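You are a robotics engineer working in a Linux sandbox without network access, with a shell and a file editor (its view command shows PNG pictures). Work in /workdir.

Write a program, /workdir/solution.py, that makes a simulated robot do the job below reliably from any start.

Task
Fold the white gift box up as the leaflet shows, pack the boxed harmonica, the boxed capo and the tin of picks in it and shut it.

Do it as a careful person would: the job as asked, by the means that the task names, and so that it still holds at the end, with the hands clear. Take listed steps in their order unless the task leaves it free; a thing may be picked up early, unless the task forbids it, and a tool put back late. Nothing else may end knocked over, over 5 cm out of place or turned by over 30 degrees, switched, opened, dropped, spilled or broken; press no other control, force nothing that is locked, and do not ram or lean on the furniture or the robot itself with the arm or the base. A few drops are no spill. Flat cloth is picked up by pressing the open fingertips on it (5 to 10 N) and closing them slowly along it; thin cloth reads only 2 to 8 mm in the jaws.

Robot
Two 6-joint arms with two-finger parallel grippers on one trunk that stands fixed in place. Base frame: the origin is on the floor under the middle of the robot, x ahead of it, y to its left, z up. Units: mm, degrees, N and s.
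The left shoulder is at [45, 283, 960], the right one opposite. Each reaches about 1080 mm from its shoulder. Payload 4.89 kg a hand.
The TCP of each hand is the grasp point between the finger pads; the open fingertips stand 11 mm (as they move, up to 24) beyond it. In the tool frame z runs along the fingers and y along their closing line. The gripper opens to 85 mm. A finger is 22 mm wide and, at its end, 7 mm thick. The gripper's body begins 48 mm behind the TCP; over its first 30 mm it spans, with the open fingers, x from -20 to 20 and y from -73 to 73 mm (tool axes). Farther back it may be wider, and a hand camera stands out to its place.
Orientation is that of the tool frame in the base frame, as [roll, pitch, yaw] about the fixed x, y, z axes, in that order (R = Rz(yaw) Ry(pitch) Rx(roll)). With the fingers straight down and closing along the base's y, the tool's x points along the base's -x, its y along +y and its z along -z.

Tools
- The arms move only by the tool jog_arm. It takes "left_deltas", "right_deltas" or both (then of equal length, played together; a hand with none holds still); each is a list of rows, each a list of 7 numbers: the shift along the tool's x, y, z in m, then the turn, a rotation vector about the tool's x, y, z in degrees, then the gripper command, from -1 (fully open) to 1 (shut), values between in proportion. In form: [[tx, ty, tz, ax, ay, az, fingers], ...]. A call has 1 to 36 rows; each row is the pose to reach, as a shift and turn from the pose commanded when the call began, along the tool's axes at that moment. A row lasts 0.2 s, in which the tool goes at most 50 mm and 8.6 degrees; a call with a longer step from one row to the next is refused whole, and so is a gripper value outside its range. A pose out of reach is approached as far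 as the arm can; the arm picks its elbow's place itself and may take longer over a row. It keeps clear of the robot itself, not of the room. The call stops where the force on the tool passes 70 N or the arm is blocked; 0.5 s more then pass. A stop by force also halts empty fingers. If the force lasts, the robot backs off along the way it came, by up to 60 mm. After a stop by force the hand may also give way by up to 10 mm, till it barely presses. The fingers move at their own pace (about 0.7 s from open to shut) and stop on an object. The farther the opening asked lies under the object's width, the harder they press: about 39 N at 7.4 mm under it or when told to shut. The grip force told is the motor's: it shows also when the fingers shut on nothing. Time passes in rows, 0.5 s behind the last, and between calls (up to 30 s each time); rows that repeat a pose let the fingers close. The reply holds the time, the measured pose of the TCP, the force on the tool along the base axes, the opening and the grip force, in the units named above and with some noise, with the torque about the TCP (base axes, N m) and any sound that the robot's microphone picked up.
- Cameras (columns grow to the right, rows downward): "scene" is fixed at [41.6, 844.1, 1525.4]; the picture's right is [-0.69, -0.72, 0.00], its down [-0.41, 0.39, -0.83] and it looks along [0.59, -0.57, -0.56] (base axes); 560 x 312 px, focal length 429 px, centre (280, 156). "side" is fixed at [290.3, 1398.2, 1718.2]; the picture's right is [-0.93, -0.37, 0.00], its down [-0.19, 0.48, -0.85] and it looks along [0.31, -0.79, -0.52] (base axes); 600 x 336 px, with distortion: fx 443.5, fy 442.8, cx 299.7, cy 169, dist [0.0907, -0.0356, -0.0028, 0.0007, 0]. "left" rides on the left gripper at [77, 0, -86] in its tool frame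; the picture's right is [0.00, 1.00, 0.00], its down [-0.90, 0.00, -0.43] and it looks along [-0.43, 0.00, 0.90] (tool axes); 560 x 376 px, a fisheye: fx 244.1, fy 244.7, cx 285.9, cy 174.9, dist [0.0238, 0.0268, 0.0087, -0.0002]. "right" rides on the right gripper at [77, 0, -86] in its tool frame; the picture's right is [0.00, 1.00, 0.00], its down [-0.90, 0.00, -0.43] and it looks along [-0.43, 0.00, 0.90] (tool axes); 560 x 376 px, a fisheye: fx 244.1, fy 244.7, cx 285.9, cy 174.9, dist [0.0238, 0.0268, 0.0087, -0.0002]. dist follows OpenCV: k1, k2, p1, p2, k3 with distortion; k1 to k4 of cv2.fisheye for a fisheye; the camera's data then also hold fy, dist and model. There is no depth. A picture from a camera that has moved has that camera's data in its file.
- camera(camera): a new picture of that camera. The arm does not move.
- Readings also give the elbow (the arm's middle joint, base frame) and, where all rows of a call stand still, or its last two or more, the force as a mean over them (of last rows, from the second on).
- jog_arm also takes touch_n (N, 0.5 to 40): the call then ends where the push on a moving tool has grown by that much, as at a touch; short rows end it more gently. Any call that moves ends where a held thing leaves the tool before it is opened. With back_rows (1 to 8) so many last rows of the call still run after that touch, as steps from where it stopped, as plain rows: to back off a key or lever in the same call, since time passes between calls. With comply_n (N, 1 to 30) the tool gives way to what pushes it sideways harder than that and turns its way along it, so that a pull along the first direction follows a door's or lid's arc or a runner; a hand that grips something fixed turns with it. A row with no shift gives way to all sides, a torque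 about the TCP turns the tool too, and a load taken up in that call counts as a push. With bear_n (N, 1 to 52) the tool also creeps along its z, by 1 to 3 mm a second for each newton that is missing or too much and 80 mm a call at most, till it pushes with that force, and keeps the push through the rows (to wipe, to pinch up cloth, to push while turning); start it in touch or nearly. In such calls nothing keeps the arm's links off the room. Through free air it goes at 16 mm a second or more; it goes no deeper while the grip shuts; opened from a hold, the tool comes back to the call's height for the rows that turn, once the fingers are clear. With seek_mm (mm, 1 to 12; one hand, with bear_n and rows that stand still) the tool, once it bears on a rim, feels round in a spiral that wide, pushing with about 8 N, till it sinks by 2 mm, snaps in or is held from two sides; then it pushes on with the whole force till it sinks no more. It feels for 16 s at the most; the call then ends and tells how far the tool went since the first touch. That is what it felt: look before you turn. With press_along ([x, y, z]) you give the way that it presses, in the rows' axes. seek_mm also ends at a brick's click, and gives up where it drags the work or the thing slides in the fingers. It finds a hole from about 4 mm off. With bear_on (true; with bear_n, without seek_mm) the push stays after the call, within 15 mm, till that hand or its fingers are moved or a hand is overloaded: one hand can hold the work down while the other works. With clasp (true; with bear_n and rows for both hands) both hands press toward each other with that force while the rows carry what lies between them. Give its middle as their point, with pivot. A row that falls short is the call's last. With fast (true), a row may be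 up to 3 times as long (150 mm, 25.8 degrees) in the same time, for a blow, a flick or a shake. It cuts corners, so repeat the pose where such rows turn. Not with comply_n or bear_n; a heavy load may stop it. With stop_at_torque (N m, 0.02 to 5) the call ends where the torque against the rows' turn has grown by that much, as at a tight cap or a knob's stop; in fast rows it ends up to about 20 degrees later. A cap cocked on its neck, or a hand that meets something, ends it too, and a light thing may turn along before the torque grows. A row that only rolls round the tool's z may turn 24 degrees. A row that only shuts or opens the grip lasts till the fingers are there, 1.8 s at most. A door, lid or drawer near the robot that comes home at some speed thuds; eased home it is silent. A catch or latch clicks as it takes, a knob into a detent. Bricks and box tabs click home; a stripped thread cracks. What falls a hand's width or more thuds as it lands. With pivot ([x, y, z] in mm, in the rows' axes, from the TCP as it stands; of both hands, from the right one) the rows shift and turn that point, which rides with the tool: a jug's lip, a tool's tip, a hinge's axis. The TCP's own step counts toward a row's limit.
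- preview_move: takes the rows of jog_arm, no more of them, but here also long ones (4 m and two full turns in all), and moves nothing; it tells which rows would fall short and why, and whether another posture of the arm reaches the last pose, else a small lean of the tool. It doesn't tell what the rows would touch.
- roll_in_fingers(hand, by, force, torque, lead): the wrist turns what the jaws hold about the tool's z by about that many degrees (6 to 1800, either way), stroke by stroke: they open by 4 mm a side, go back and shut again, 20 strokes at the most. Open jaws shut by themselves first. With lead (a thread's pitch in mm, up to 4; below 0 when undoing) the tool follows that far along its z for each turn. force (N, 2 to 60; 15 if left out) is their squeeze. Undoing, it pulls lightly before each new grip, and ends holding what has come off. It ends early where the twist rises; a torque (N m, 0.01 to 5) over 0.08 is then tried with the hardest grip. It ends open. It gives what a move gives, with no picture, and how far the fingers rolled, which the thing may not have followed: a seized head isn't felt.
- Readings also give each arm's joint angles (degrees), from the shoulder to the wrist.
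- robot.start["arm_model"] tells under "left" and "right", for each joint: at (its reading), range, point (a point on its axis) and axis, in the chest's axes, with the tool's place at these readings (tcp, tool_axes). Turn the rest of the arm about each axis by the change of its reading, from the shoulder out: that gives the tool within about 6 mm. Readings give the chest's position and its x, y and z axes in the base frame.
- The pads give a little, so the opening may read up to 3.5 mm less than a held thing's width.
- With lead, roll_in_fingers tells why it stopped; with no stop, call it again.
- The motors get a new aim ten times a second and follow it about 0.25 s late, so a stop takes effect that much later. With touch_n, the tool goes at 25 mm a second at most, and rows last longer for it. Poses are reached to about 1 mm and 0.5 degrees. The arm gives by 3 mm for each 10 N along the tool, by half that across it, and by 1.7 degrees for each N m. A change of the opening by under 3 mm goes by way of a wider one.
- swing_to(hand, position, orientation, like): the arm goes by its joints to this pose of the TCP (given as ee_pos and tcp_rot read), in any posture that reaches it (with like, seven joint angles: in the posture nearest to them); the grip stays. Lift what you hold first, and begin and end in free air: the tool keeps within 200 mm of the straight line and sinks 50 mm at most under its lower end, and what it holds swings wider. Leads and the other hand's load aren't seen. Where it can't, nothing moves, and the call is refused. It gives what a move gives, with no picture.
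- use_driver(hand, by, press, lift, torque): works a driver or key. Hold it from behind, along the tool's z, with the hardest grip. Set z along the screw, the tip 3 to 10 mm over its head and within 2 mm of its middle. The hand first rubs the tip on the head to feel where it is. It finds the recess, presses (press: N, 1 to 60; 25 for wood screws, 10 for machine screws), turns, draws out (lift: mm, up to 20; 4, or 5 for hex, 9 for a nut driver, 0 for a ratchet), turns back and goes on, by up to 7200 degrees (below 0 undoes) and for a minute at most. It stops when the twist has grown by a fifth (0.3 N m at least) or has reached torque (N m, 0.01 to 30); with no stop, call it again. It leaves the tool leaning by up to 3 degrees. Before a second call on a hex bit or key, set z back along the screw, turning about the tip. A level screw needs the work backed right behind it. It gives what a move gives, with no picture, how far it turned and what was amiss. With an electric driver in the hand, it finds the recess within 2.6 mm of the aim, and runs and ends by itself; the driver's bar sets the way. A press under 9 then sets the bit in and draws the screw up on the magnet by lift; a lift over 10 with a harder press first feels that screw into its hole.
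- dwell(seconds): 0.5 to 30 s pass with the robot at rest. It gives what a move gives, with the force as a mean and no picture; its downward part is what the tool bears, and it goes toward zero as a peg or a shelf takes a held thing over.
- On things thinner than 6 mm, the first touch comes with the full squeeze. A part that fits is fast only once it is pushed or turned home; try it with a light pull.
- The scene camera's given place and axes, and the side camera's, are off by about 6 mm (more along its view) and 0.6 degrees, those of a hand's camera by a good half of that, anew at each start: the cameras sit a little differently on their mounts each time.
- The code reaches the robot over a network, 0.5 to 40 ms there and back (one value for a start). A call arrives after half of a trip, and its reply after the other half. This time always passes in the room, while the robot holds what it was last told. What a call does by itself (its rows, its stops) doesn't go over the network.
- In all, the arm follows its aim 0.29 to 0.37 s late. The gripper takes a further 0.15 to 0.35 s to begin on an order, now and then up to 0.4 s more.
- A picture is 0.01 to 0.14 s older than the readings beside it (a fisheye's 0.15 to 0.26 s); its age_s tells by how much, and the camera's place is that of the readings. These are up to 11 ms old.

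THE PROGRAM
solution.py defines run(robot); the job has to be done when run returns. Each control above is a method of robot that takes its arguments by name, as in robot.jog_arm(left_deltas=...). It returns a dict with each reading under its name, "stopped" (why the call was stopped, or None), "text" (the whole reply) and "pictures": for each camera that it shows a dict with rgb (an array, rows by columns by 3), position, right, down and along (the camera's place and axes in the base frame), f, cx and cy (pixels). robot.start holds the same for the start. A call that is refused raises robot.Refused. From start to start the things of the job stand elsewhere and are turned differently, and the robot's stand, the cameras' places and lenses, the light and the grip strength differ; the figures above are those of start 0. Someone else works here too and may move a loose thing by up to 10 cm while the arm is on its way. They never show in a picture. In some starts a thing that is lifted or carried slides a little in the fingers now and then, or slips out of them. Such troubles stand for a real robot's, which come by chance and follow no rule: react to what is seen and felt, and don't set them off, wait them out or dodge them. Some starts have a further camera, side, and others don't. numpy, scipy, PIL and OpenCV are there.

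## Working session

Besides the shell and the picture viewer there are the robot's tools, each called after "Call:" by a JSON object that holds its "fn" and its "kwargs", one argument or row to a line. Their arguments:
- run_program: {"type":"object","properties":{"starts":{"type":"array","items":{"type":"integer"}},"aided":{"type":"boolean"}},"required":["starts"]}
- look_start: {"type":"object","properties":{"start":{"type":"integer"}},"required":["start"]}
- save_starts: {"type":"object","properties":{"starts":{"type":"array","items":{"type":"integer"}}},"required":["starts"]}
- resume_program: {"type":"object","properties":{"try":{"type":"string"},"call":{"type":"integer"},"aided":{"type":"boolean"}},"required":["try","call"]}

Start 0 reads:
time_s: 0.0
left_ee_pos: [660.6, 218.3, 1043.6]
left_tcp_rot: [180.0, 0.0, -180.0]
left_wrist_force: [-0.1, -0.7, 0.1]
left_wrist_torque: [0.02, 0.03, 0.01]
left_gripper_width: 85.3
left_grip_force: 0.0
left_joint angles: [6.4, 18.5, 0.0, 82.8, 101.4, 90.0, 6.4]
left_elbow: [195.9, 399.1, 1362.6]
right_ee_pos: [586.6, -300.9, 1061.4]
right_tcp_rot: [180.0, 0.0, -180.0]
right_wrist_force: [-0.5, -0.3, -0.2]
right_wrist_torque: [0.01, 0.0, -0.01]
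right_gripper_width: 85.2
right_grip_force: 0.0
right_joint angles: [-1.6, 5.3, 0.0, 96.5, 101.7, 90.0, -1.6]
right_elbow: [100.3, -416.0, 1383.0]
chest position: [-0.0, -0.0, 960.1]
chest axes: [[1.0, 0.0, 0.0], [0.0, 1.0, 0.0], [0.0, 0.0, 1.0]]
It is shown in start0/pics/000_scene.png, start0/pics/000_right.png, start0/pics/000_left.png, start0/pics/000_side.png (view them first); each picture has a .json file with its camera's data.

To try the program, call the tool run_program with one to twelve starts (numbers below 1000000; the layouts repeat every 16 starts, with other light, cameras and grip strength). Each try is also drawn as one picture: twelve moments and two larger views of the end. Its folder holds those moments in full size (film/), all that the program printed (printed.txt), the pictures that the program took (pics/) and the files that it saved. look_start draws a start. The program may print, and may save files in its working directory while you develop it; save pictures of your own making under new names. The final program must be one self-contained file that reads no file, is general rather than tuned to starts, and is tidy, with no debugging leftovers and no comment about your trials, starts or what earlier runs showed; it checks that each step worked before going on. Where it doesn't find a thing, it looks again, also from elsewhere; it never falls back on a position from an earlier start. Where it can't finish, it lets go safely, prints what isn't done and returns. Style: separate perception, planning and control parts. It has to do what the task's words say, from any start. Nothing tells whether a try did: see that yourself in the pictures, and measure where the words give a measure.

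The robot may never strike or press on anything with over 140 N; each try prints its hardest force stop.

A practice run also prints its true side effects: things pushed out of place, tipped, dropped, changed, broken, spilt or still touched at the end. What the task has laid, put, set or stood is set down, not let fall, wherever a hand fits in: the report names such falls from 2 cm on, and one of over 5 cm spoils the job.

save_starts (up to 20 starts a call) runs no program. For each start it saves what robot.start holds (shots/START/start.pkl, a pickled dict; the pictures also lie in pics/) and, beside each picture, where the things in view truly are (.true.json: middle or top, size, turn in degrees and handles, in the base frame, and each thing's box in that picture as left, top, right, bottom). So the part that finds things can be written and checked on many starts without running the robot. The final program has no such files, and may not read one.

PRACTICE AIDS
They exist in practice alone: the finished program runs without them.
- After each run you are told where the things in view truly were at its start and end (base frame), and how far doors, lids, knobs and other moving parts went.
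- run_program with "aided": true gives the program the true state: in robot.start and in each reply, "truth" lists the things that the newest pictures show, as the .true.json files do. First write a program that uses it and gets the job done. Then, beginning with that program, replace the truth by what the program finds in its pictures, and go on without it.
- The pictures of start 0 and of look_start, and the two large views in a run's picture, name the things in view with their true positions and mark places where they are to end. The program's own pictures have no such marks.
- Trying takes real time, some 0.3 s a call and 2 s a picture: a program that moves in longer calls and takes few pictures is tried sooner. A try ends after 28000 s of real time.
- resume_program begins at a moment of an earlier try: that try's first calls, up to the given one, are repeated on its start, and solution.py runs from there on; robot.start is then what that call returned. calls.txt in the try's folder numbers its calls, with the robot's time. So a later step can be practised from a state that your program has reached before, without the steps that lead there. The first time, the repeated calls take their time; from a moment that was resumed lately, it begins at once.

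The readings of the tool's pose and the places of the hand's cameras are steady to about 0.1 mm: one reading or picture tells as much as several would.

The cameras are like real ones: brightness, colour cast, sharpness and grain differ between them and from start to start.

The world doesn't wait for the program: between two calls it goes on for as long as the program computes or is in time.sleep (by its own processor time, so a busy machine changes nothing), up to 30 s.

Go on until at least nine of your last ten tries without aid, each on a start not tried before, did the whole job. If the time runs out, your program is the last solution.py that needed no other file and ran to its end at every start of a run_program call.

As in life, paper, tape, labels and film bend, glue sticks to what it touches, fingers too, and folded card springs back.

```bash
cd /workdir; ls -laR . | head -50; for f in start0/pics/*.json; do echo $f; cat $f; echo; done; nproc; free -g; python3 -c "import cv2, scipy, numpy; print(cv2.__version__, scipy.__version__, numpy.__version__)"
```

```text
.:
total 16
drwxr-xr-x  4 agent agent 4096 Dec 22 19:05 .
drwxr-xr-x 22 root  root  4096 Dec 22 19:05 ..
drwxr-xr-x  2 agent agent 4096 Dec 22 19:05 pics
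drwxr-xr-x  3 agent agent 4096 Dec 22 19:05 start0

./pics:
total 8
drwxr-xr-x 2 agent agent 4096 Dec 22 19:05 .
drwxr-xr-x 4 agent agent 4096 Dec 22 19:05 ..

./start0:
total 12
drwxr-xr-x 3 agent agent 4096 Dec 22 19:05 .
drwxr-xr-x 4 agent agent 4096 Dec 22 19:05 ..
drwxr-xr-x 2 agent agent 4096 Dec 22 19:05 pics

./start0/pics:
total 1156
drwxr-xr-x 2 agent agent   4096 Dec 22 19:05 .
drwxr-xr-x 3 agent agent   4096 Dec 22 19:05 ..
-rw-r--r-- 1 agent agent    270 Jan  1  1970 000_left.json
-rw-r--r-- 1 agent agent 304405 Jan  1  1970 000_left.png
-rw-r--r-- 1 agent agent    271 Jan  1  1970 000_right.json
-rw-r--r-- 1 agent agent 285219 Jan  1  1970 000_right.png
-rw-r--r-- 1 agent agent    196 Jan  1  1970 000_scene.json
-rw-r--r-- 1 agent agent 275905 Jan  1  1970 000_scene.png
-rw-r--r-- 1 agent agent    277 Jan  1  1970 000_side.json
-rw-r--r-- 1 agent agent 286561 Jan  1  1970 000_side.png
start0/pics/000_left.json
{"position": [584.5, 218.2, 1129.8], "right": [-0.0015, 1.0, -0.0005], "down": [0.9026, 0.0016, 0.4306], "along": [0.4306, 0.0002, -0.9026], "f": 244.1, "cx": 285.9, "cy": 174.9, "fy": 244.7, "dist": [0.0238, 0.0268, 0.0087, -0.0002], "model": "fisheye", "age_s": 0.216}
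start0/pics/000_right.json
{"position": [509.5, -300.8, 1147.2], "right": [-0.0014, 1.0, -0.001], "down": [0.9025, 0.0016, 0.4307], "along": [0.4307, -0.0003, -0.9025], "f": 244.1, "cx": 285.9, "cy": 174.9, "fy": 244.7, "dist": [0.0238, 0.0268, 0.0087, -0.0002], "model": "fisheye", "age_s": 0.229}
start0/pics/000_scene.json
{"position": [41.6, 844.1, 1525.4], "right": [-0.6946, -0.7194, 0.0], "down": [-0.4061, 0.3921, -0.8254], "along": [0.5938, -0.5734, -0.5645], "f": 428.6, "cx": 280.0, "cy": 156.0, "age_s": 0.032}
start0/pics/000_side.json
{"position": [290.3, 1398.2, 1718.2], "right": [-0.9302, -0.3669, 0.0], "down": [-0.1913, 0.4848, -0.8534], "along": [0.3132, -0.7939, -0.5212], "f": 443.5, "cx": 299.7, "cy": 169.0, "fy": 442.8, "dist": [0.0907, -0.0356, -0.0028, 0.0007, 0], "model": "radial", "age_s": 0.037}
2
               total        used        free      shared  buff/cache   available
Mem:               3           0           3           0           0           3
Swap:              0           0           0
4.12.0 1.16.1 2.3.5
```

View /workdir/start0/pics/000_scene.png

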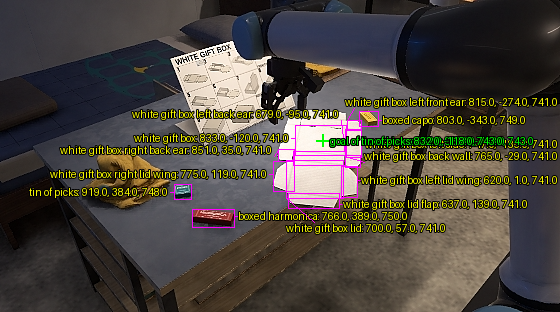

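View /workdir/start0/pics/000_right.png

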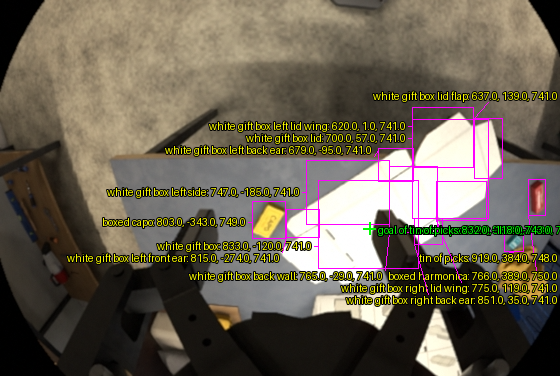

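View /workdir/start0/pics/000_left.png

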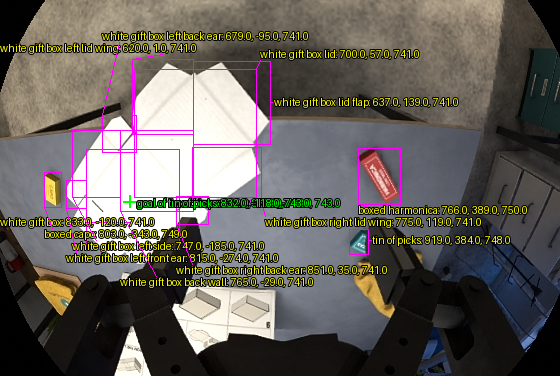

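View /workdir/start0/pics/000_side.png

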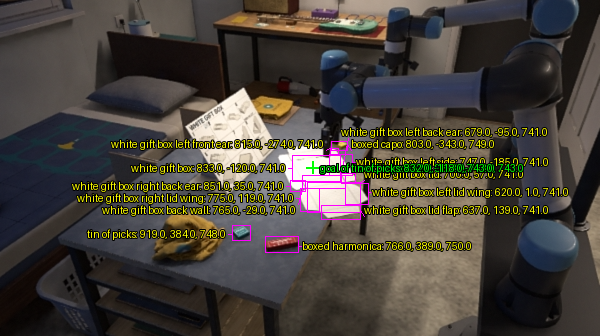

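Call:
{"fn": "save_starts", "kwargs": {
  "starts": [0,1,2,3,4,5,6,7,8,9,10,11,12,13,14,15]
}}

```text
shots/0: start.pkl, pics/000_scene.true.json, pics/000_right.true.json, pics/000_left.true.json, pics/000_side.true.json
shots/1: start.pkl, pics/000_scene.true.json, pics/000_right.true.json, pics/000_left.true.json, pics/000_side.true.json
shots/2: start.pkl, pics/000_scene.true.json, pics/000_right.true.json, pics/000_left.true.json, pics/000_side.true.json
shots/3: start.pkl, pics/000_scene.true.json, pics/000_right.true.json, pics/000_left.true.json, pics/000_side.true.json
shots/4: start.pkl, pics/000_scene.true.json, pics/000_right.true.json, pics/000_left.true.json, pics/000_side.true.json
shots/5: start.pkl, pics/000_scene.true.json, pics/000_right.true.json, pics/000_left.true.json, pics/000_side.true.json
shots/6: start.pkl, pics/000_scene.true.json, pics/000_right.true.json, pics/000_left.true.json, pics/000_side.true.json
shots/7: start.pkl, pics/000_scene.true.json, pics/000_right.true.json, pics/000_left.true.json, pics/000_side.true.json
shots/8: start.pkl, pics/000_scene.true.json, pics/000_right.true.json, pics/000_left.true.json, pics/000_side.true.json
shots/9: start.pkl, pics/000_scene.true.json, pics/000_right.true.json, pics/000_left.true.json, pics/000_side.true.json
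shots/10: start.pkl, pics/000_scene.true.json, pics/000_right.true.json, pics/000_left.true.json, pics/000_side.true.json
shots/11: start.pkl, pics/000_scene.true.json, pics/000_right.true.json, pics/000_left.true.json, pics/000_side.true.json
shots/12: start.pkl, pics/000_scene.true.json, pics/000_right.true.json, pics/000_left.true.json, pics/000_side.true.json
shots/13: start.pkl, pics/000_scene.true.json, pics/000_right.true.json, pics/000_left.true.json, pics/000_side.true.json
shots/14: start.pkl, pics/000_scene.true.json, pics/000_right.true.json, pics/000_left.true.json, pics/000_side.true.json
shots/15: start.pkl, pics/000_scene.true.json, pics/000_right.true.json, pics/000_left.true.json, pics/000_side.true.json
```

```bash
cd /workdir; ls -R shots/0; cat shots/0/pics/000_left.true.json; echo; cat shots/0/pics/000_scene.true.json; python3 -c "
import pickle
d=pickle.load(open('shots/0/start.pkl','rb'))
for k,v in d.items():
    if k=='pictures':
        for c,p in v.items(): print(c,{a:(b if a!='rgb' else b.shape) for a,b in p.items()})
    else: print(k,':',v)
"
```

```text
shots/0:
pics
start.pkl

shots/0/pics:
000_left.json
000_left.png
000_left.true.json
000_right.json
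000_right.png
000_right.true.json
000_scene.json
000_scene.png
000_scene.true.json
000_side.json
000_side.png
000_side.true.json
{"time_s": 0.0, "things": [{"name": "white gift box", "centre": [833.0, -120.0, 741.0], "size": [163.0, 173.0, 3.0], "yaw": 37.0, "tilt": 0, "foot_top_z": [740.0, 743.0], "box": [86, 149, 179, 249]}, {"name": "boxed harmonica", "centre": [766.0, 389.0, 750.0], "size": [31.0, 105.0, 21.0], "yaw": 127.0, "tilt": 0, "foot_top_z": [740.0, 761.0], "box": [358, 148, 400, 204]}, {"name": "white gift box inside", "top": [832.0, -118.0, 743.0], "size": [136.0, 136.0], "yaw": 37.0}, {"name": "boxed capo", "centre": [803.0, -343.0, 749.0], "size": [36.0, 75.0, 18.0], "yaw": -118.0, "tilt": 0, "foot_top_z": [740.0, 758.0], "box": [44, 172, 61, 207]}, {"name": "tin of picks", "centre": [919.0, 384.0, 748.0], "size": [44.0, 44.0, 17.0], "yaw": 149.0, "tilt": 0, "foot_top_z": [740.0, 757.0], "box": [349, 229, 368, 254]}, {"name": "white gift box lid flap", "centre": [637.0, 139.0, 741.0], "handles": [[628.0, 151.0, 741.0]], "moves": "turns", "axis": [0.8, 0.6, 0.0], "pivot": [651.0, 122.0, 741.0], "now": -0.0, "shut_open": [90.0, 0.0], "box": [193, 61, 270, 144]}, {"name": "white gift box right lid wing", "centre": [775.0, 119.0, 741.0], "handles": [[781.0, 138.0, 741.0]], "moves": "turns", "axis": [0.6, -0.8, 0.0], "pivot": [761.0, 103.0, 741.0], "now": 0.0, "shut_open": [90.0, 0.0], "box": [192, 147, 261, 200]}, {"name": "white gift box lid", "centre": [700.0, 57.0, 741.0], "moves": "turns", "axis": [0.8, 0.6, 0.0], "pivot": [749.0, -8.0, 741.0], "now": -0.0, "shut_open": [90.0, 0.0], "box": [134, 69, 256, 197]}, {"name": "white gift box left lid wing", "centre": [620.0, 1.0, 741.0], "handles": [[599.0, 1.0, 741.0]], "moves": "turns", "axis": [-0.6, 0.8, 0.0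], "pivot": [638.0, 10.0, 741.0], "now": 0.0, "shut_open": [90.0, 0.0], "box": [132, 59, 193, 134]}, {"name": "white gift box left side", "centre": [747.0, -185.0, 741.0], "moves": "turns", "axis": [-0.6, 0.8, 0.0], "pivot": [768.0, -169.0, 741.0], "now": -0.0, "shut_open": [90.0, 0.0], "box": [72, 130, 120, 197]}, {"name": "white gift box left back ear", "centre": [679.0, -95.0, 741.0], "handles": [[674.0, -71.0, 741.0]], "moves": "turns", "axis": [0.8, 0.6, 0.0], "pivot": [696.0, -119.0, 741.0], "now": 0.0, "shut_open": [90.0, 0.0], "box": [102, 115, 136, 152]}, {"name": "white gift box left front ear", "centre": [815.0, -274.0, 741.0], "handles": [[837.0, -286.0, 741.0]], "moves": "turns", "axis": [-0.8, -0.6, 0.0], "pivot": [797.0, -252.0, 741.0], "now": -0.0, "shut_open": [90.0, 0.0], "box": [66, 180, 86, 208]}, {"name": "white gift box right back ear", "centre": [851.0, 35.0, 741.0], "handles": [[834.0, 51.0, 741.0]], "moves": "turns", "axis": [0.8, 0.6, 0.0], "pivot": [870.0, 12.0, 741.0], "now": 0.0, "shut_open": [90.0, 0.0], "box": [176, 196, 208, 224]}, {"name": "white gift box back wall", "centre": [765.0, -29.0, 741.0], "moves": "turns", "axis": [0.8, 0.6, 0.0], "pivot": [781.0, -51.0, 741.0], "now": -0.0, "shut_open": [90.0, 0.0], "box": [120, 130, 193, 211]}]}
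{"time_s": 0.0, "things": [{"name": "white gift box", "centre": [833.0, -120.0, 741.0], "size": [163.0, 173.0, 3.0], "yaw": 37.0, "tilt": 0, "foot_top_z": [740.0, 743.0], "box": [295, 125, 346, 155]}, {"name": "boxed harmonica", "centre": [766.0, 389.0, 750.0], "size": [31.0, 105.0, 21.0], "yaw": 127.0, "tilt": 0, "foot_top_z": [740.0, 761.0], "box": [192, 209, 234, 227]}, {"name": "white gift box inside", "top": [832.0, -118.0, 743.0], "size": [136.0, 136.0], "yaw": 37.0}, {"name": "boxed capo", "centre": [803.0, -343.0, 749.0], "size": [36.0, 75.0, 18.0], "yaw": -118.0, "tilt": 0, "foot_top_z": [740.0, 758.0], "box": [359, 111, 378, 126]}, {"name": "tin of picks", "centre": [919.0, 384.0, 748.0], "size": [44.0, 44.0, 17.0], "yaw": 149.0, "tilt": 0, "foot_top_z": [740.0, 757.0], "box": [174, 184, 191, 199]}, {"name": "white gift box lid flap", "centre": [637.0, 139.0, 741.0], "handles": [[628.0, 151.0, 741.0]], "moves": "turns", "axis": [0.8, 0.6, 0.0], "pivot": [651.0, 122.0, 741.0], "now": -0.0, "shut_open": [90.0, 0.0], "box": [288, 193, 339, 208]}, {"name": "white gift box right lid wing", "centre": [775.0, 119.0, 741.0], "handles": [[781.0, 138.0, 741.0]], "moves": "turns", "axis": [0.6, -0.8, 0.0], "pivot": [761.0, 103.0, 741.0], "now": 0.0, "shut_open": [90.0, 0.0], "box": [273, 161, 294, 191]}, {"name": "white gift box lid", "centre": [700.0, 57.0, 741.0], "moves": "turns", "axis": [0.8, 0.6, 0.0], "pivot": [749.0, -8.0, 741.0], "now": -0.0, "shut_open": [90.0, 0.0], "box": [286, 160, 343, 198]}, {"name": "white gift box left lid wing", "centre": [620.0, 1.0, 741.0], "handles": [[599.0, 1.0, 741.0]], "moves": "turns", "axis": [-0.6, 0.8, 0.0], "pivot": [638.0, 10.0, 741.0], "now": 0.0, "shut_open": [90.0, 0.0], "box": [341, 166, 357, 197]}, {"name": "white gift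 box left side", "centre": [747.0, -185.0, 741.0], "moves": "turns", "axis": [-0.6, 0.8, 0.0], "pivot": [768.0, -169.0, 741.0], "now": -0.0, "shut_open": [90.0, 0.0], "box": [345, 129, 361, 157]}, {"name": "white gift box left back ear", "centre": [679.0, -95.0, 741.0], "handles": [[674.0, -71.0, 741.0]], "moves": "turns", "axis": [0.8, 0.6, 0.0], "pivot": [696.0, -119.0, 741.0], "now": 0.0, "shut_open": [90.0, 0.0], "box": [345, 155, 360, 167]}, {"name": "white gift box left front ear", "centre": [815.0, -274.0, 741.0], "handles": [[837.0, -286.0, 741.0]], "moves": "turns", "axis": [-0.8, -0.6, 0.0], "pivot": [797.0, -252.0, 741.0], "now": -0.0, "shut_open": [90.0, 0.0], "box": [347, 120, 361, 130]}, {"name": "white gift box right back ear", "centre": [851.0, 35.0, 741.0], "handles": [[834.0, 51.0, 741.0]], "moves": "turns", "axis": [0.8, 0.6, 0.0], "pivot": [870.0, 12.0, 741.0], "now": 0.0, "shut_open": [90.0, 0.0], "box": [278, 149, 294, 161]}, {"name": "white gift box back wall", "centre": [765.0, -29.0, 741.0], "moves": "turns", "axis": [0.8, 0.6, 0.0], "pivot": [781.0, -51.0, 741.0], "now": -0.0, "shut_open": [90.0, 0.0], "box": [293, 151, 345, 165]}]}stopped : None
text : time_s: 0.0
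left_ee_pos: [660.6, 218.3, 1043.6]
left_tcp_rot: [180.0, 0.0, -180.0]
left_wrist_force: [-0.1, -0.7, 0.1]
left_wrist_torque: [0.02, 0.03, 0.01]
left_gripper_width: 85.3
left_grip_force: 0.0
left_joint angles: [6.4, 18.5, 0.0, 82.8, 101.4, 90.0, 6.4]
left_elbow: [195.9, 399.1, 1362.6]
right_ee_pos: [586.6, -300.9, 1061.4]
right_tcp_rot: [180.0, 0.0, -180.0]
right_wrist_force: [-0.5, -0.3, -0.2]
right_wrist_torque: [0.01, 0.0, -0.01]
right_gripper_width: 85.2
right_grip_force: 0.0
right_joint angles: [-1.6, 5.3, 0.0, 96.5, 101.7, 90.0, -1.6]
right_elbow: [100.3, -416.0, 1383.0]
chest position: [-0.0, -0.0, 960.1]
chest axes: [[1.0, 0.0, 0.0], [0.0, 1.0, 0.0], [0.0, 0.0, 1.0]]
time_s : 0.0
left_ee_pos : [660.6, 218.3, 1043.6]
left_tcp_rot : [180.0, 0.0, -180.0]
left_wrist_force : [-0.1, -0.7, 0.1]
left_wrist_torque : [0.02, 0.03, 0.01]
left_gripper_width : 85.3
left_grip_force : 0.0
left_joint angles : [6.4, 18.5, 0.0, 82.8, 101.4, 90.0, 6.4]
left_elbow : [195.9, 399.1, 1362.6]
right_ee_pos : [586.6, -300.9, 1061.4]
right_tcp_rot : [180.0, 0.0, -180.0]
right_wrist_force : [-0.5, -0.3, -0.2]
right_wrist_torque : [0.01, 0.0, -0.01]
right_gripper_width : 85.2
right_grip_force : 0.0
right_joint angles : [-1.6, 5.3, 0.0, 96.5, 101.7, 90.0, -1.6]
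right_elbow : [100.3, -416.0, 1383.0]
chest position : [-0.0, -0.0, 960.1]
chest axes : [[1.0, 0.0, 0.0], [0.0, 1.0, 0.0], [0.0, 0.0, 1.0]]
scene {'position': array([  41.6,  844.1, 1525.4]), 'right': array([-0.6946, -0.7194,  0.    ]), 'down': array([-0.4061,  0.3921, -0.8254]), 'along': array([ 0.5938, -0.5734, -0.5645]), 'f': 428.6, 'cx': 280.0, 'cy': 156.0, 'age_s': 0.032, 'rgb': (312, 560, 3)}
right {'position': array([ 509.5, -300.8, 1147.2]), 'right': array([-0.0014,  1.    , -0.001 ]), 'down': array([0.9025, 0.0016, 0.4307]), 'along': array([ 4.307e-01, -3.000e-04, -9.025e-01]), 'f': 244.1, 'cx': 285.9, 'cy': 174.9, 'fy': 244.7, 'dist': array([ 0.0238,  0.0268,  0.0087, -0.0002]), 'model': 'fisheye', 'age_s': 0.229, 'rgb': (376, 560, 3)}
left {'position': array([ 584.5,  218.2, 1129.8]), 'right': array([-1.5e-03,  1.0e+00, -5.0e-04]), 'down': array([0.9026, 0.0016, 0.4306]), 'along': array([ 4.306e-01,  2.000e-04, -9.026e-01]), 'f': 244.1, 'cx': 285.9, 'cy': 174.9, 'fy': 244.7, 'dist': array([ 0.0238,  0.0268,  0.0087, -0.0002]), 'model': 'fisheye', 'age_s': 0.216, 'rgb': (376, 560, 3)}
side {'position': array([ 290.3, 1398.2, 1718.2]), 'right': array([-0.9302, -0.3669,  0.    ]), 'down': array([-0.1913,  0.4848, -0.8534]), 'along': array([ 0.3132, -0.7939, -0.5212]), 'f': 443.5, 'cx': 299.7, 'cy': 169.0, 'fy': 442.8, 'dist': array([ 0.0907, -0.0356, -0.0028,  0.0007,  0.    ]), 'model': 'radial', 'age_s': 0.037, 'rgb': (336, 600, 3)}
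arm_model : {'left': {'at': [6.36, 18.54, 0.0, 82.84, 101.38, 90.0, 6.36], 'range': [[-170.0, 170.0], [-95.0, 112.0], [0.0, 0.0], [2.0, 164.0], [-66.0, 273.0], [-170.0, 170.0], [-175.0, 175.0]], 'point': [[60.0, 420.0, 0.0], [44.7, 282.8, 0.0], [44.7, 282.8, 0.0], [193.5, 398.1, 402.9], [575.5, 355.5, 325.6], [561.4, 229.3, 325.6], [660.8, 218.2, 225.6]], 'axis': [[0.0, 0.0, -1.0], [0.1107, 0.9938, 0.0], [0.0, 0.0, 0.0], [0.1107, 0.9938, 0.0], [-0.1107, -0.9938, 0.0], [0.9938, -0.1107, 0.0], [0.0, 0.0, 1.0]], 'slides': [False, False, False, False, False, False, False], 'tcp': [660.8, 218.2, 83.6], 'tool_axes': [[-1.0, 0.0, 0.0], [0.0, 1.0, 0.0], [0.0, 0.0, -1.0]]}, 'right': {'at': [-1.63, 5.28, 0.0, 96.46, 101.75, 90.0, -1.62], 'range': [[-170.0, 170.0], [-95.0, 112.0], [0.0, 0.0], [2.0, 164.0], [-66.0, 273.0], [-170.0, 170.0], [-175.0, 175.0]], 'point': [[60.0, -420.0, 0.0], [63.9, -282.1, 0.0], [63.9, -282.1, 0.0], [99.3, -414.1, 423.2], [483.0, -425.0, 343.4], [486.6, -298.1, 343.4], [586.5, -300.9, 243.4]], 'axis': [[0.0, 0.0, 1.0], [0.0284, 0.9996, 0.0], [0.0, 0.0, 0.0], [0.0284, 0.9996, 0.0], [-0.0284, -0.9996, 0.0], [-0.9996, 0.0284, 0.0], [0.0, -0.0001, -1.0]], 'slides': [False, False, False, False, False, False, False], 'tcp': [586.5, -300.9, 101.4], 'tool_axes': [[-1.0, 0.0, 0.0], [0.0, 1.0, -0.0001], [0.0, -0.0001, -1.0]]}}
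```

```bash
cd /workdir; mkdir -p v; cat > /tmp/mont.py <<'E'
import pickle, numpy as np, cv2
for cam in ['scene','left','right']:
  for g in range(2):
    ims=[]
    for s in range(g*8,g*8+8):
        d=pickle.load(open(f'shots/{s}/start.pkl','rb'))
        im=d['pictures'][cam]['rgb'][:,:,::-1].copy()
        im=cv2.resize(im,(560,int(560*im.shape[0]/im.shape[1])))
        im=cv2.copyMakeBorder(im,0,max(0,376-im.shape[0]),0,0,cv2.BORDER_CONSTANT)[:376]
        cv2.putText(im,str(s),(5,25),0,0.8,(0,255,0),2)
        ims.append(im)
    ims.append(ims[0]*0)
    cv2.imwrite(f'v/m_{cam}{g}.png',np.vstack([np.hstack(ims[i*3:i*3+3]) for i in range(3)]))
E
python3 /tmp/mont.py
python3 - <<'E'
import json,glob,pickle
for s in range(16):
    T={}
    for f in glob.glob(f'/workdir/shots/{s}/pics/*.true.json'):
        for t in json.load(open(f))['things']: T[t['name']]=t
    d=pickle.load(open(f'/workdir/shots/{s}/start.pkl','rb'))
    print(s, d['left_ee_pos'],d['right_ee_pos'],d['chest position'],[(c,p['rgb'].shape[:2],p.get('model'),p['f']) for c,p in d['pictures'].items()])
    for n,t in T.items():
        if 'size' in t: print('   ',n,t.get('centre',t.get('top')),t['size'],t['yaw'])
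    print('   ',[n[15:] for n in T if 'size' not in T[n]])
E
```

```text
0 [660.6, 218.3, 1043.6] [586.6, -300.9, 1061.4] [-0.0, -0.0, 960.1] [('scene', (312, 560), None, 428.6), ('right', (376, 560), 'fisheye', 244.1), ('left', (376, 560), 'fisheye', 244.1), ('side', (336, 600), 'radial', 443.5)]
    white gift box [833.0, -120.0, 741.0] [163.0, 173.0, 3.0] 37.0
    boxed harmonica [766.0, 389.0, 750.0] [31.0, 105.0, 21.0] 127.0
    white gift box inside [832.0, -118.0, 743.0] [136.0, 136.0] 37.0
    boxed capo [803.0, -343.0, 749.0] [36.0, 75.0, 18.0] -118.0
    tin of picks [919.0, 384.0, 748.0] [44.0, 44.0, 17.0] 149.0
    ['lid flap', 'right lid wing', 'lid', 'left lid wing', 'left side', 'left back ear', 'left front ear', 'right back ear', 'back wall']
1 [662.5, 341.8, 984.3] [630.0, -306.9, 1012.0] [0.1, 0.2, 960.0] [('scene', (312, 560), None, 311.5), ('right', (376, 560), 'fisheye', 244.1), ('left', (376, 560), 'fisheye', 244.1), ('side', (336, 600), 'radial', 443.5)]
    white gift box [846.0, -147.0, 741.0] [163.0, 173.0, 3.0] 13.0
    boxed harmonica [789.0, 303.0, 750.0] [31.0, 105.0, 21.0] 168.0
    white gift box inside [846.0, -146.0, 743.0] [136.0, 136.0] 13.0
    boxed capo [898.0, -417.0, 749.0] [36.0, 75.0, 18.0] -103.0
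    tin of picks [912.0, 454.0, 748.0] [44.0, 44.0, 17.0] -70.0
    ['left front ear', 'lid flap', 'left side', 'front wall', 'wall top', 'inner wall', 'left back ear', 'left lid wing', 'lid', 'right lid wing', 'back wall']
2 [524.9, 287.6, 1009.2] [670.5, -315.7, 1058.8] [0.0, 0.0, 960.0] [('scene', (312, 560), None, 331.0), ('right', (376, 560), 'fisheye', 244.1), ('left', (376, 560), 'fisheye', 244.1), ('side', (336, 600), 'radial', 382.8)]
    white gift box [757.0, -132.0, 741.0] [163.0, 173.0, 3.0] 5.0
    boxed harmonica [740.0, 423.0, 750.0] [31.0, 105.0, 21.0] -166.0
    white gift box inside [756.0, -130.0, 743.0] [136.0, 136.0] 5.0
    boxed capo [777.0, -374.0, 749.0] [36.0, 75.0, 18.0] 135.0
    tin of picks [921.0, 388.0, 748.0] [44.0, 44.0, 17.0] 145.0
    ['left front ear', 'inner wall', 'wall top', 'front wall', 'lid flap', 'left lid wing', 'left side', 'right front ear', 'lid', 'right side', 'left back ear']
3 [700.5, 227.0, 1001.0] [627.2, -255.0, 1042.5] [0.1, 0.0, 959.9] [('scene', (312, 560), None, 370.8), ('right', (376, 560), 'fisheye', 244.1), ('left', (376, 560), 'fisheye', 244.1), ('side', (336, 600), 'radial', 443.5)]
    white gift box [755.0, -102.0, 741.0] [163.0, 173.0, 3.0] 2.0
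    boxed harmonica [786.0, 318.0, 750.0] [31.0, 105.0, 21.0] -90.0
    white gift box inside [755.0, -100.0, 743.0] [136.0, 136.0] 2.0
    boxed capo [643.0, -340.0, 749.0] [36.0, 75.0, 18.0] 12.0
    tin of picks [680.0, 300.0, 748.0] [44.0, 44.0, 17.0] 13.0
    ['lid flap', 'lid', 'left lid wing', 'left front ear', 'right lid wing', 'wall top', 'inner wall', 'front wall', 'left side', 'back wall', 'left back ear']
4 [642.3, 297.8, 976.1] [532.1, -268.8, 989.5] [0.2, 0.1, 959.9] [('scene', (312, 560), None, 333.5), ('right', (376, 560), 'fisheye', 244.1), ('left', (376, 560), 'fisheye', 244.1), ('side', (336, 600), 'radial', 443.5)]
    white gift box [801.0, -156.0, 741.0] [163.0, 173.0, 3.0] -7.0
    boxed harmonica [715.0, 382.0, 750.0] [31.0, 105.0, 21.0] 169.0
    white gift box inside [801.0, -154.0, 743.0] [136.0, 136.0] -7.0
    boxed capo [801.0, -462.0, 749.0] [36.0, 75.0, 18.0] 113.0
    tin of picks [926.0, 396.0, 748.0] [44.0, 44.0, 17.0] 33.0
    ['left front ear', 'left side', 'left lid wing', 'lid flap', 'wall top', 'inner wall', 'front wall', 'lid', 'left back ear', 'back wall', 'right lid wing']
5 [645.3, 295.9, 1080.5] [677.2, -304.7, 1074.2] [0.0, -0.1, 959.9] [('scene', (312, 560), None, 283.5), ('right', (376, 560), 'fisheye', 244.1), ('left', (376, 560), 'fisheye', 244.1), ('side', (336, 600), 'radial', 443.5)]
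    white gift box [774.0, -118.0, 741.0] [163.0, 173.0, 3.0] 0.0
    boxed harmonica [674.0, 309.0, 750.0] [31.0, 105.0, 21.0] 19.0
    white gift box inside [774.0, -116.0, 743.0] [136.0, 136.0] 0.0
    boxed capo [728.0, -374.0, 749.0] [36.0, 75.0, 18.0] -173.0
    tin of picks [794.0, 473.0, 748.0] [44.0, 44.0, 17.0] -106.0
    ['left front ear', 'inner wall', 'wall top', 'front wall', 'lid flap', 'left side', 'left lid wing', 'right front ear', 'lid', 'right side', 'left back ear']
6 [663.6, 454.5, 1058.4] [552.8, -93.9, 1024.3] [-0.2, 0.0, 959.9] [('scene', (312, 560), None, 311.5), ('right', (376, 560), 'fisheye', 244.1), ('left', (376, 560), 'fisheye', 244.1), ('side', (336, 600), 'radial', 437.9)]
    white gift box [758.0, -11.0, 741.0] [163.0, 173.0, 3.0] -9.0
    boxed harmonica [866.0, 397.0, 750.0] [31.0, 105.0, 21.0] -177.0
    white gift box inside [758.0, -9.0, 743.0] [136.0, 136.0] -9.0
    boxed capo [812.0, -314.0, 749.0] [36.0, 75.0, 18.0] -139.0
    tin of picks [770.0, 479.0, 748.0] [44.0, 44.0, 17.0] -150.0
    ['left front ear', 'left side', 'front wall', 'wall top', 'inner wall', 'left back ear', 'lid flap', 'left lid wing', 'back wall', 'right front ear', 'lid']
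7 [509.6, 313.4, 1042.1] [581.3, -209.3, 1006.6] [-0.0, -0.0, 959.9] [('scene', (312, 560), None, 295.5), ('right', (376, 560), 'fisheye', 244.1), ('left', (376, 560), 'fisheye', 244.1), ('side', (336, 600), 'radial', 327.2)]
    white gift box [749.0, -28.0, 741.0] [163.0, 173.0, 3.0] -1.0
    boxed harmonica [735.0, 454.0, 750.0] [31.0, 105.0, 21.0] 16.0
    white gift box inside [749.0, -26.0, 743.0] [136.0, 136.0] -1.0
    boxed capo [690.0, -362.0, 749.0] [36.0, 75.0, 18.0] -20.0
    tin of picks [602.0, 396.0, 748.0] [44.0, 44.0, 17.0] -149.0
    ['left front ear', 'inner wall', 'wall top', 'front wall', 'left side', 'left lid wing', 'right front ear', 'lid flap', 'left back ear', 'lid', 'right side']
8 [700.7, 324.5, 1029.5] [533.8, -171.1, 1063.1] [-0.1, 0.1, 959.8] [('scene', (312, 560), None, 406.1), ('right', (376, 560), 'fisheye', 244.1), ('left', (376, 560), 'fisheye', 244.1), ('side', (336, 600), 'radial', 443.5)]
    white gift box [799.0, -13.0, 741.0] [163.0, 173.0, 3.0] 12.0
    boxed harmonica [806.0, 431.0, 750.0] [31.0, 105.0, 21.0] -96.0
    white gift box inside [799.0, -11.0, 743.0] [136.0, 136.0] 12.0
    boxed capo [717.0, -306.0, 749.0] [36.0, 75.0, 18.0] -84.0
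    tin of picks [668.0, 430.0, 748.0] [44.0, 44.0, 17.0] -38.0
    ['lid flap', 'lid', 'left lid wing', 'right lid wing', 'left front ear', 'back wall', 'left back ear', 'left side', 'right back ear', 'front wall', 'wall top']
9 [623.8, 272.8, 1018.6] [555.1, -210.9, 1056.6] [0.1, 0.1, 960.0] [('scene', (312, 560), None, 349.4), ('right', (376, 560), 'fisheye', 244.1), ('left', (376, 560), 'fisheye', 244.1), ('side', (336, 600), 'radial', 443.5)]
    white gift box [833.0, -132.0, 741.0] [163.0, 173.0, 3.0] 30.0
    boxed harmonica [859.0, 341.0, 750.0] [31.0, 105.0, 21.0] -8.0
    white gift box inside [832.0, -130.0, 743.0] [136.0, 136.0] 30.0
    boxed capo [858.0, -412.0, 749.0] [36.0, 75.0, 18.0] 130.0
    tin of picks [937.0, 338.0, 748.0] [44.0, 44.0, 17.0] -2.0
    ['lid flap', 'left back ear', 'lid', 'left side', 'right lid wing', 'left lid wing', 'left front ear', 'back wall', 'right back ear']
10 [699.3, 240.5, 1018.3] [536.6, -305.4, 998.7] [0.0, -0.1, 960.0] [('scene', (312, 560), None, 294.6), ('right', (376, 560), 'fisheye', 244.1), ('left', (376, 560), 'fisheye', 244.1), ('side', (336, 600), 'radial', 418.5)]
    white gift box [753.0, -176.0, 741.0] [163.0, 173.0, 3.0] -14.0
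    boxed harmonica [745.0, 370.0, 750.0] [31.0, 105.0, 21.0] 90.0
    white gift box inside [754.0, -175.0, 743.0] [136.0, 136.0] -14.0
    boxed capo [724.0, -469.0, 749.0] [36.0, 75.0, 18.0] -179.0
    tin of picks [614.0, 300.0, 748.0] [44.0, 44.0, 17.0] 21.0
    ['left front ear', 'inner wall', 'wall top', 'front wall', 'left side', 'lid flap', 'left lid wing', 'lid', 'right front ear', 'left back ear', '']
11 [663.5, 270.7, 975.0] [602.9, -191.8, 987.5] [-0.2, 0.2, 959.9] [('scene', (312, 560), None, 428.6), ('right', (376, 560), 'fisheye', 244.1), ('left', (376, 560), 'fisheye', 244.1), ('side', (336, 600), 'radial', 443.5)]
    white gift box [780.0, -125.0, 741.0] [163.0, 173.0, 3.0] 13.0
    boxed harmonica [863.0, 390.0, 750.0] [31.0, 105.0, 21.0] -107.0
    white gift box inside [780.0, -124.0, 743.0] [136.0, 136.0] 13.0
    boxed capo [783.0, -374.0, 749.0] [36.0, 75.0, 18.0] -16.0
    tin of picks [667.0, 381.0, 748.0] [44.0, 44.0, 17.0] 171.0
    ['lid flap', 'left side', 'left front ear', 'left back ear', 'lid', 'left lid wing', 'right lid wing', 'front wall', 'wall top', 'back wall', 'inner wall']
12 [658.7, 287.8, 1034.5] [508.0, -312.7, 1032.7] [0.0, -0.0, 960.1] [('scene', (312, 560), None, 428.6), ('right', (376, 560), 'fisheye', 244.1), ('left', (376, 560), 'fisheye', 244.1), ('side', (336, 600), 'radial', 443.5)]
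    white gift box [770.0, -162.0, 741.0] [163.0, 173.0, 3.0] 8.0
    boxed harmonica [624.0, 323.0, 750.0] [31.0, 105.0, 21.0] -177.0
    white gift box inside [770.0, -160.0, 743.0] [136.0, 136.0] 8.0
    boxed capo [677.0, -499.0, 749.0] [36.0, 75.0, 18.0] -8.0
    tin of picks [790.0, 259.0, 748.0] [44.0, 44.0, 17.0] -103.0
    ['lid flap', 'left front ear', 'left side', 'left lid wing', 'lid', 'right lid wing', 'front wall', 'wall top', 'left back ear', 'inner wall', '']
13 [603.0, 208.1, 1012.1] [649.4, -357.1, 1052.7] [0.1, 0.1, 959.9] [('scene', (312, 560), None, 428.6), ('right', (376, 560), 'fisheye', 244.1), ('left', (376, 560), 'fisheye', 244.1), ('side', (336, 600), 'radial', 384.2)]
    white gift box [717.0, -162.0, 741.0] [163.0, 173.0, 3.0] -29.0
    boxed harmonica [722.0, 424.0, 750.0] [31.0, 105.0, 21.0] -171.0
    white gift box inside [717.0, -161.0, 743.0] [136.0, 136.0] -29.0
    boxed capo [640.0, -417.0, 749.0] [36.0, 75.0, 18.0] 122.0
    tin of picks [854.0, 262.0, 748.0] [44.0, 44.0, 17.0] -85.0
    ['inner wall', 'wall top', 'front wall', 'left lid wing', 'right front ear', 'left front ear', 'left back ear', 'right side', 'lid', 'lid flap', 'left side']
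14 [632.9, 242.5, 1057.8] [671.0, -308.2, 1018.5] [0.1, 0.0, 960.1] [('scene', (312, 560), None, 425.0), ('right', (376, 560), 'fisheye', 244.1), ('left', (376, 560), 'fisheye', 244.1), ('side', (336, 600), 'radial', 376.3)]
    white gift box [800.0, -102.0, 741.0] [163.0, 173.0, 3.0] 16.0
    boxed harmonica [987.0, 381.0, 750.0] [31.0, 105.0, 21.0] 101.0
    white gift box inside [799.0, -100.0, 743.0] [136.0, 136.0] 16.0
    boxed capo [697.0, -381.0, 749.0] [36.0, 75.0, 18.0] -71.0
    tin of picks [855.0, 390.0, 748.0] [44.0, 44.0, 17.0] 78.0
    ['left front ear', 'lid flap', 'left side', 'inner wall', 'wall top', 'front wall', 'left lid wing', 'lid', 'right lid wing', 'left back ear', 'right front ear']
15 [633.3, 344.4, 986.1] [544.0, -265.9, 1011.2] [0.2, -0.1, 960.0] [('scene', (312, 560), None, 428.6), ('right', (376, 560), 'fisheye', 244.1), ('left', (376, 560), 'fisheye', 244.1), ('side', (336, 600), 'radial', 443.5)]
    white gift box [744.0, -63.0, 741.0] [163.0, 173.0, 3.0] -24.0
    boxed harmonica [667.0, 449.0, 750.0] [31.0, 105.0, 21.0] 3.0
    white gift box inside [745.0, -61.0, 743.0] [136.0, 136.0] -24.0
    boxed capo [636.0, -407.0, 749.0] [36.0, 75.0, 18.0] 30.0
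    tin of picks [624.0, 325.0, 748.0] [44.0, 44.0, 17.0] -91.0
    ['inner wall', 'left front ear', 'wall top', 'left lid wing', 'front wall', 'left back ear', 'lid flap', 'right front ear', 'lid', 'left side', 'back wall']
```

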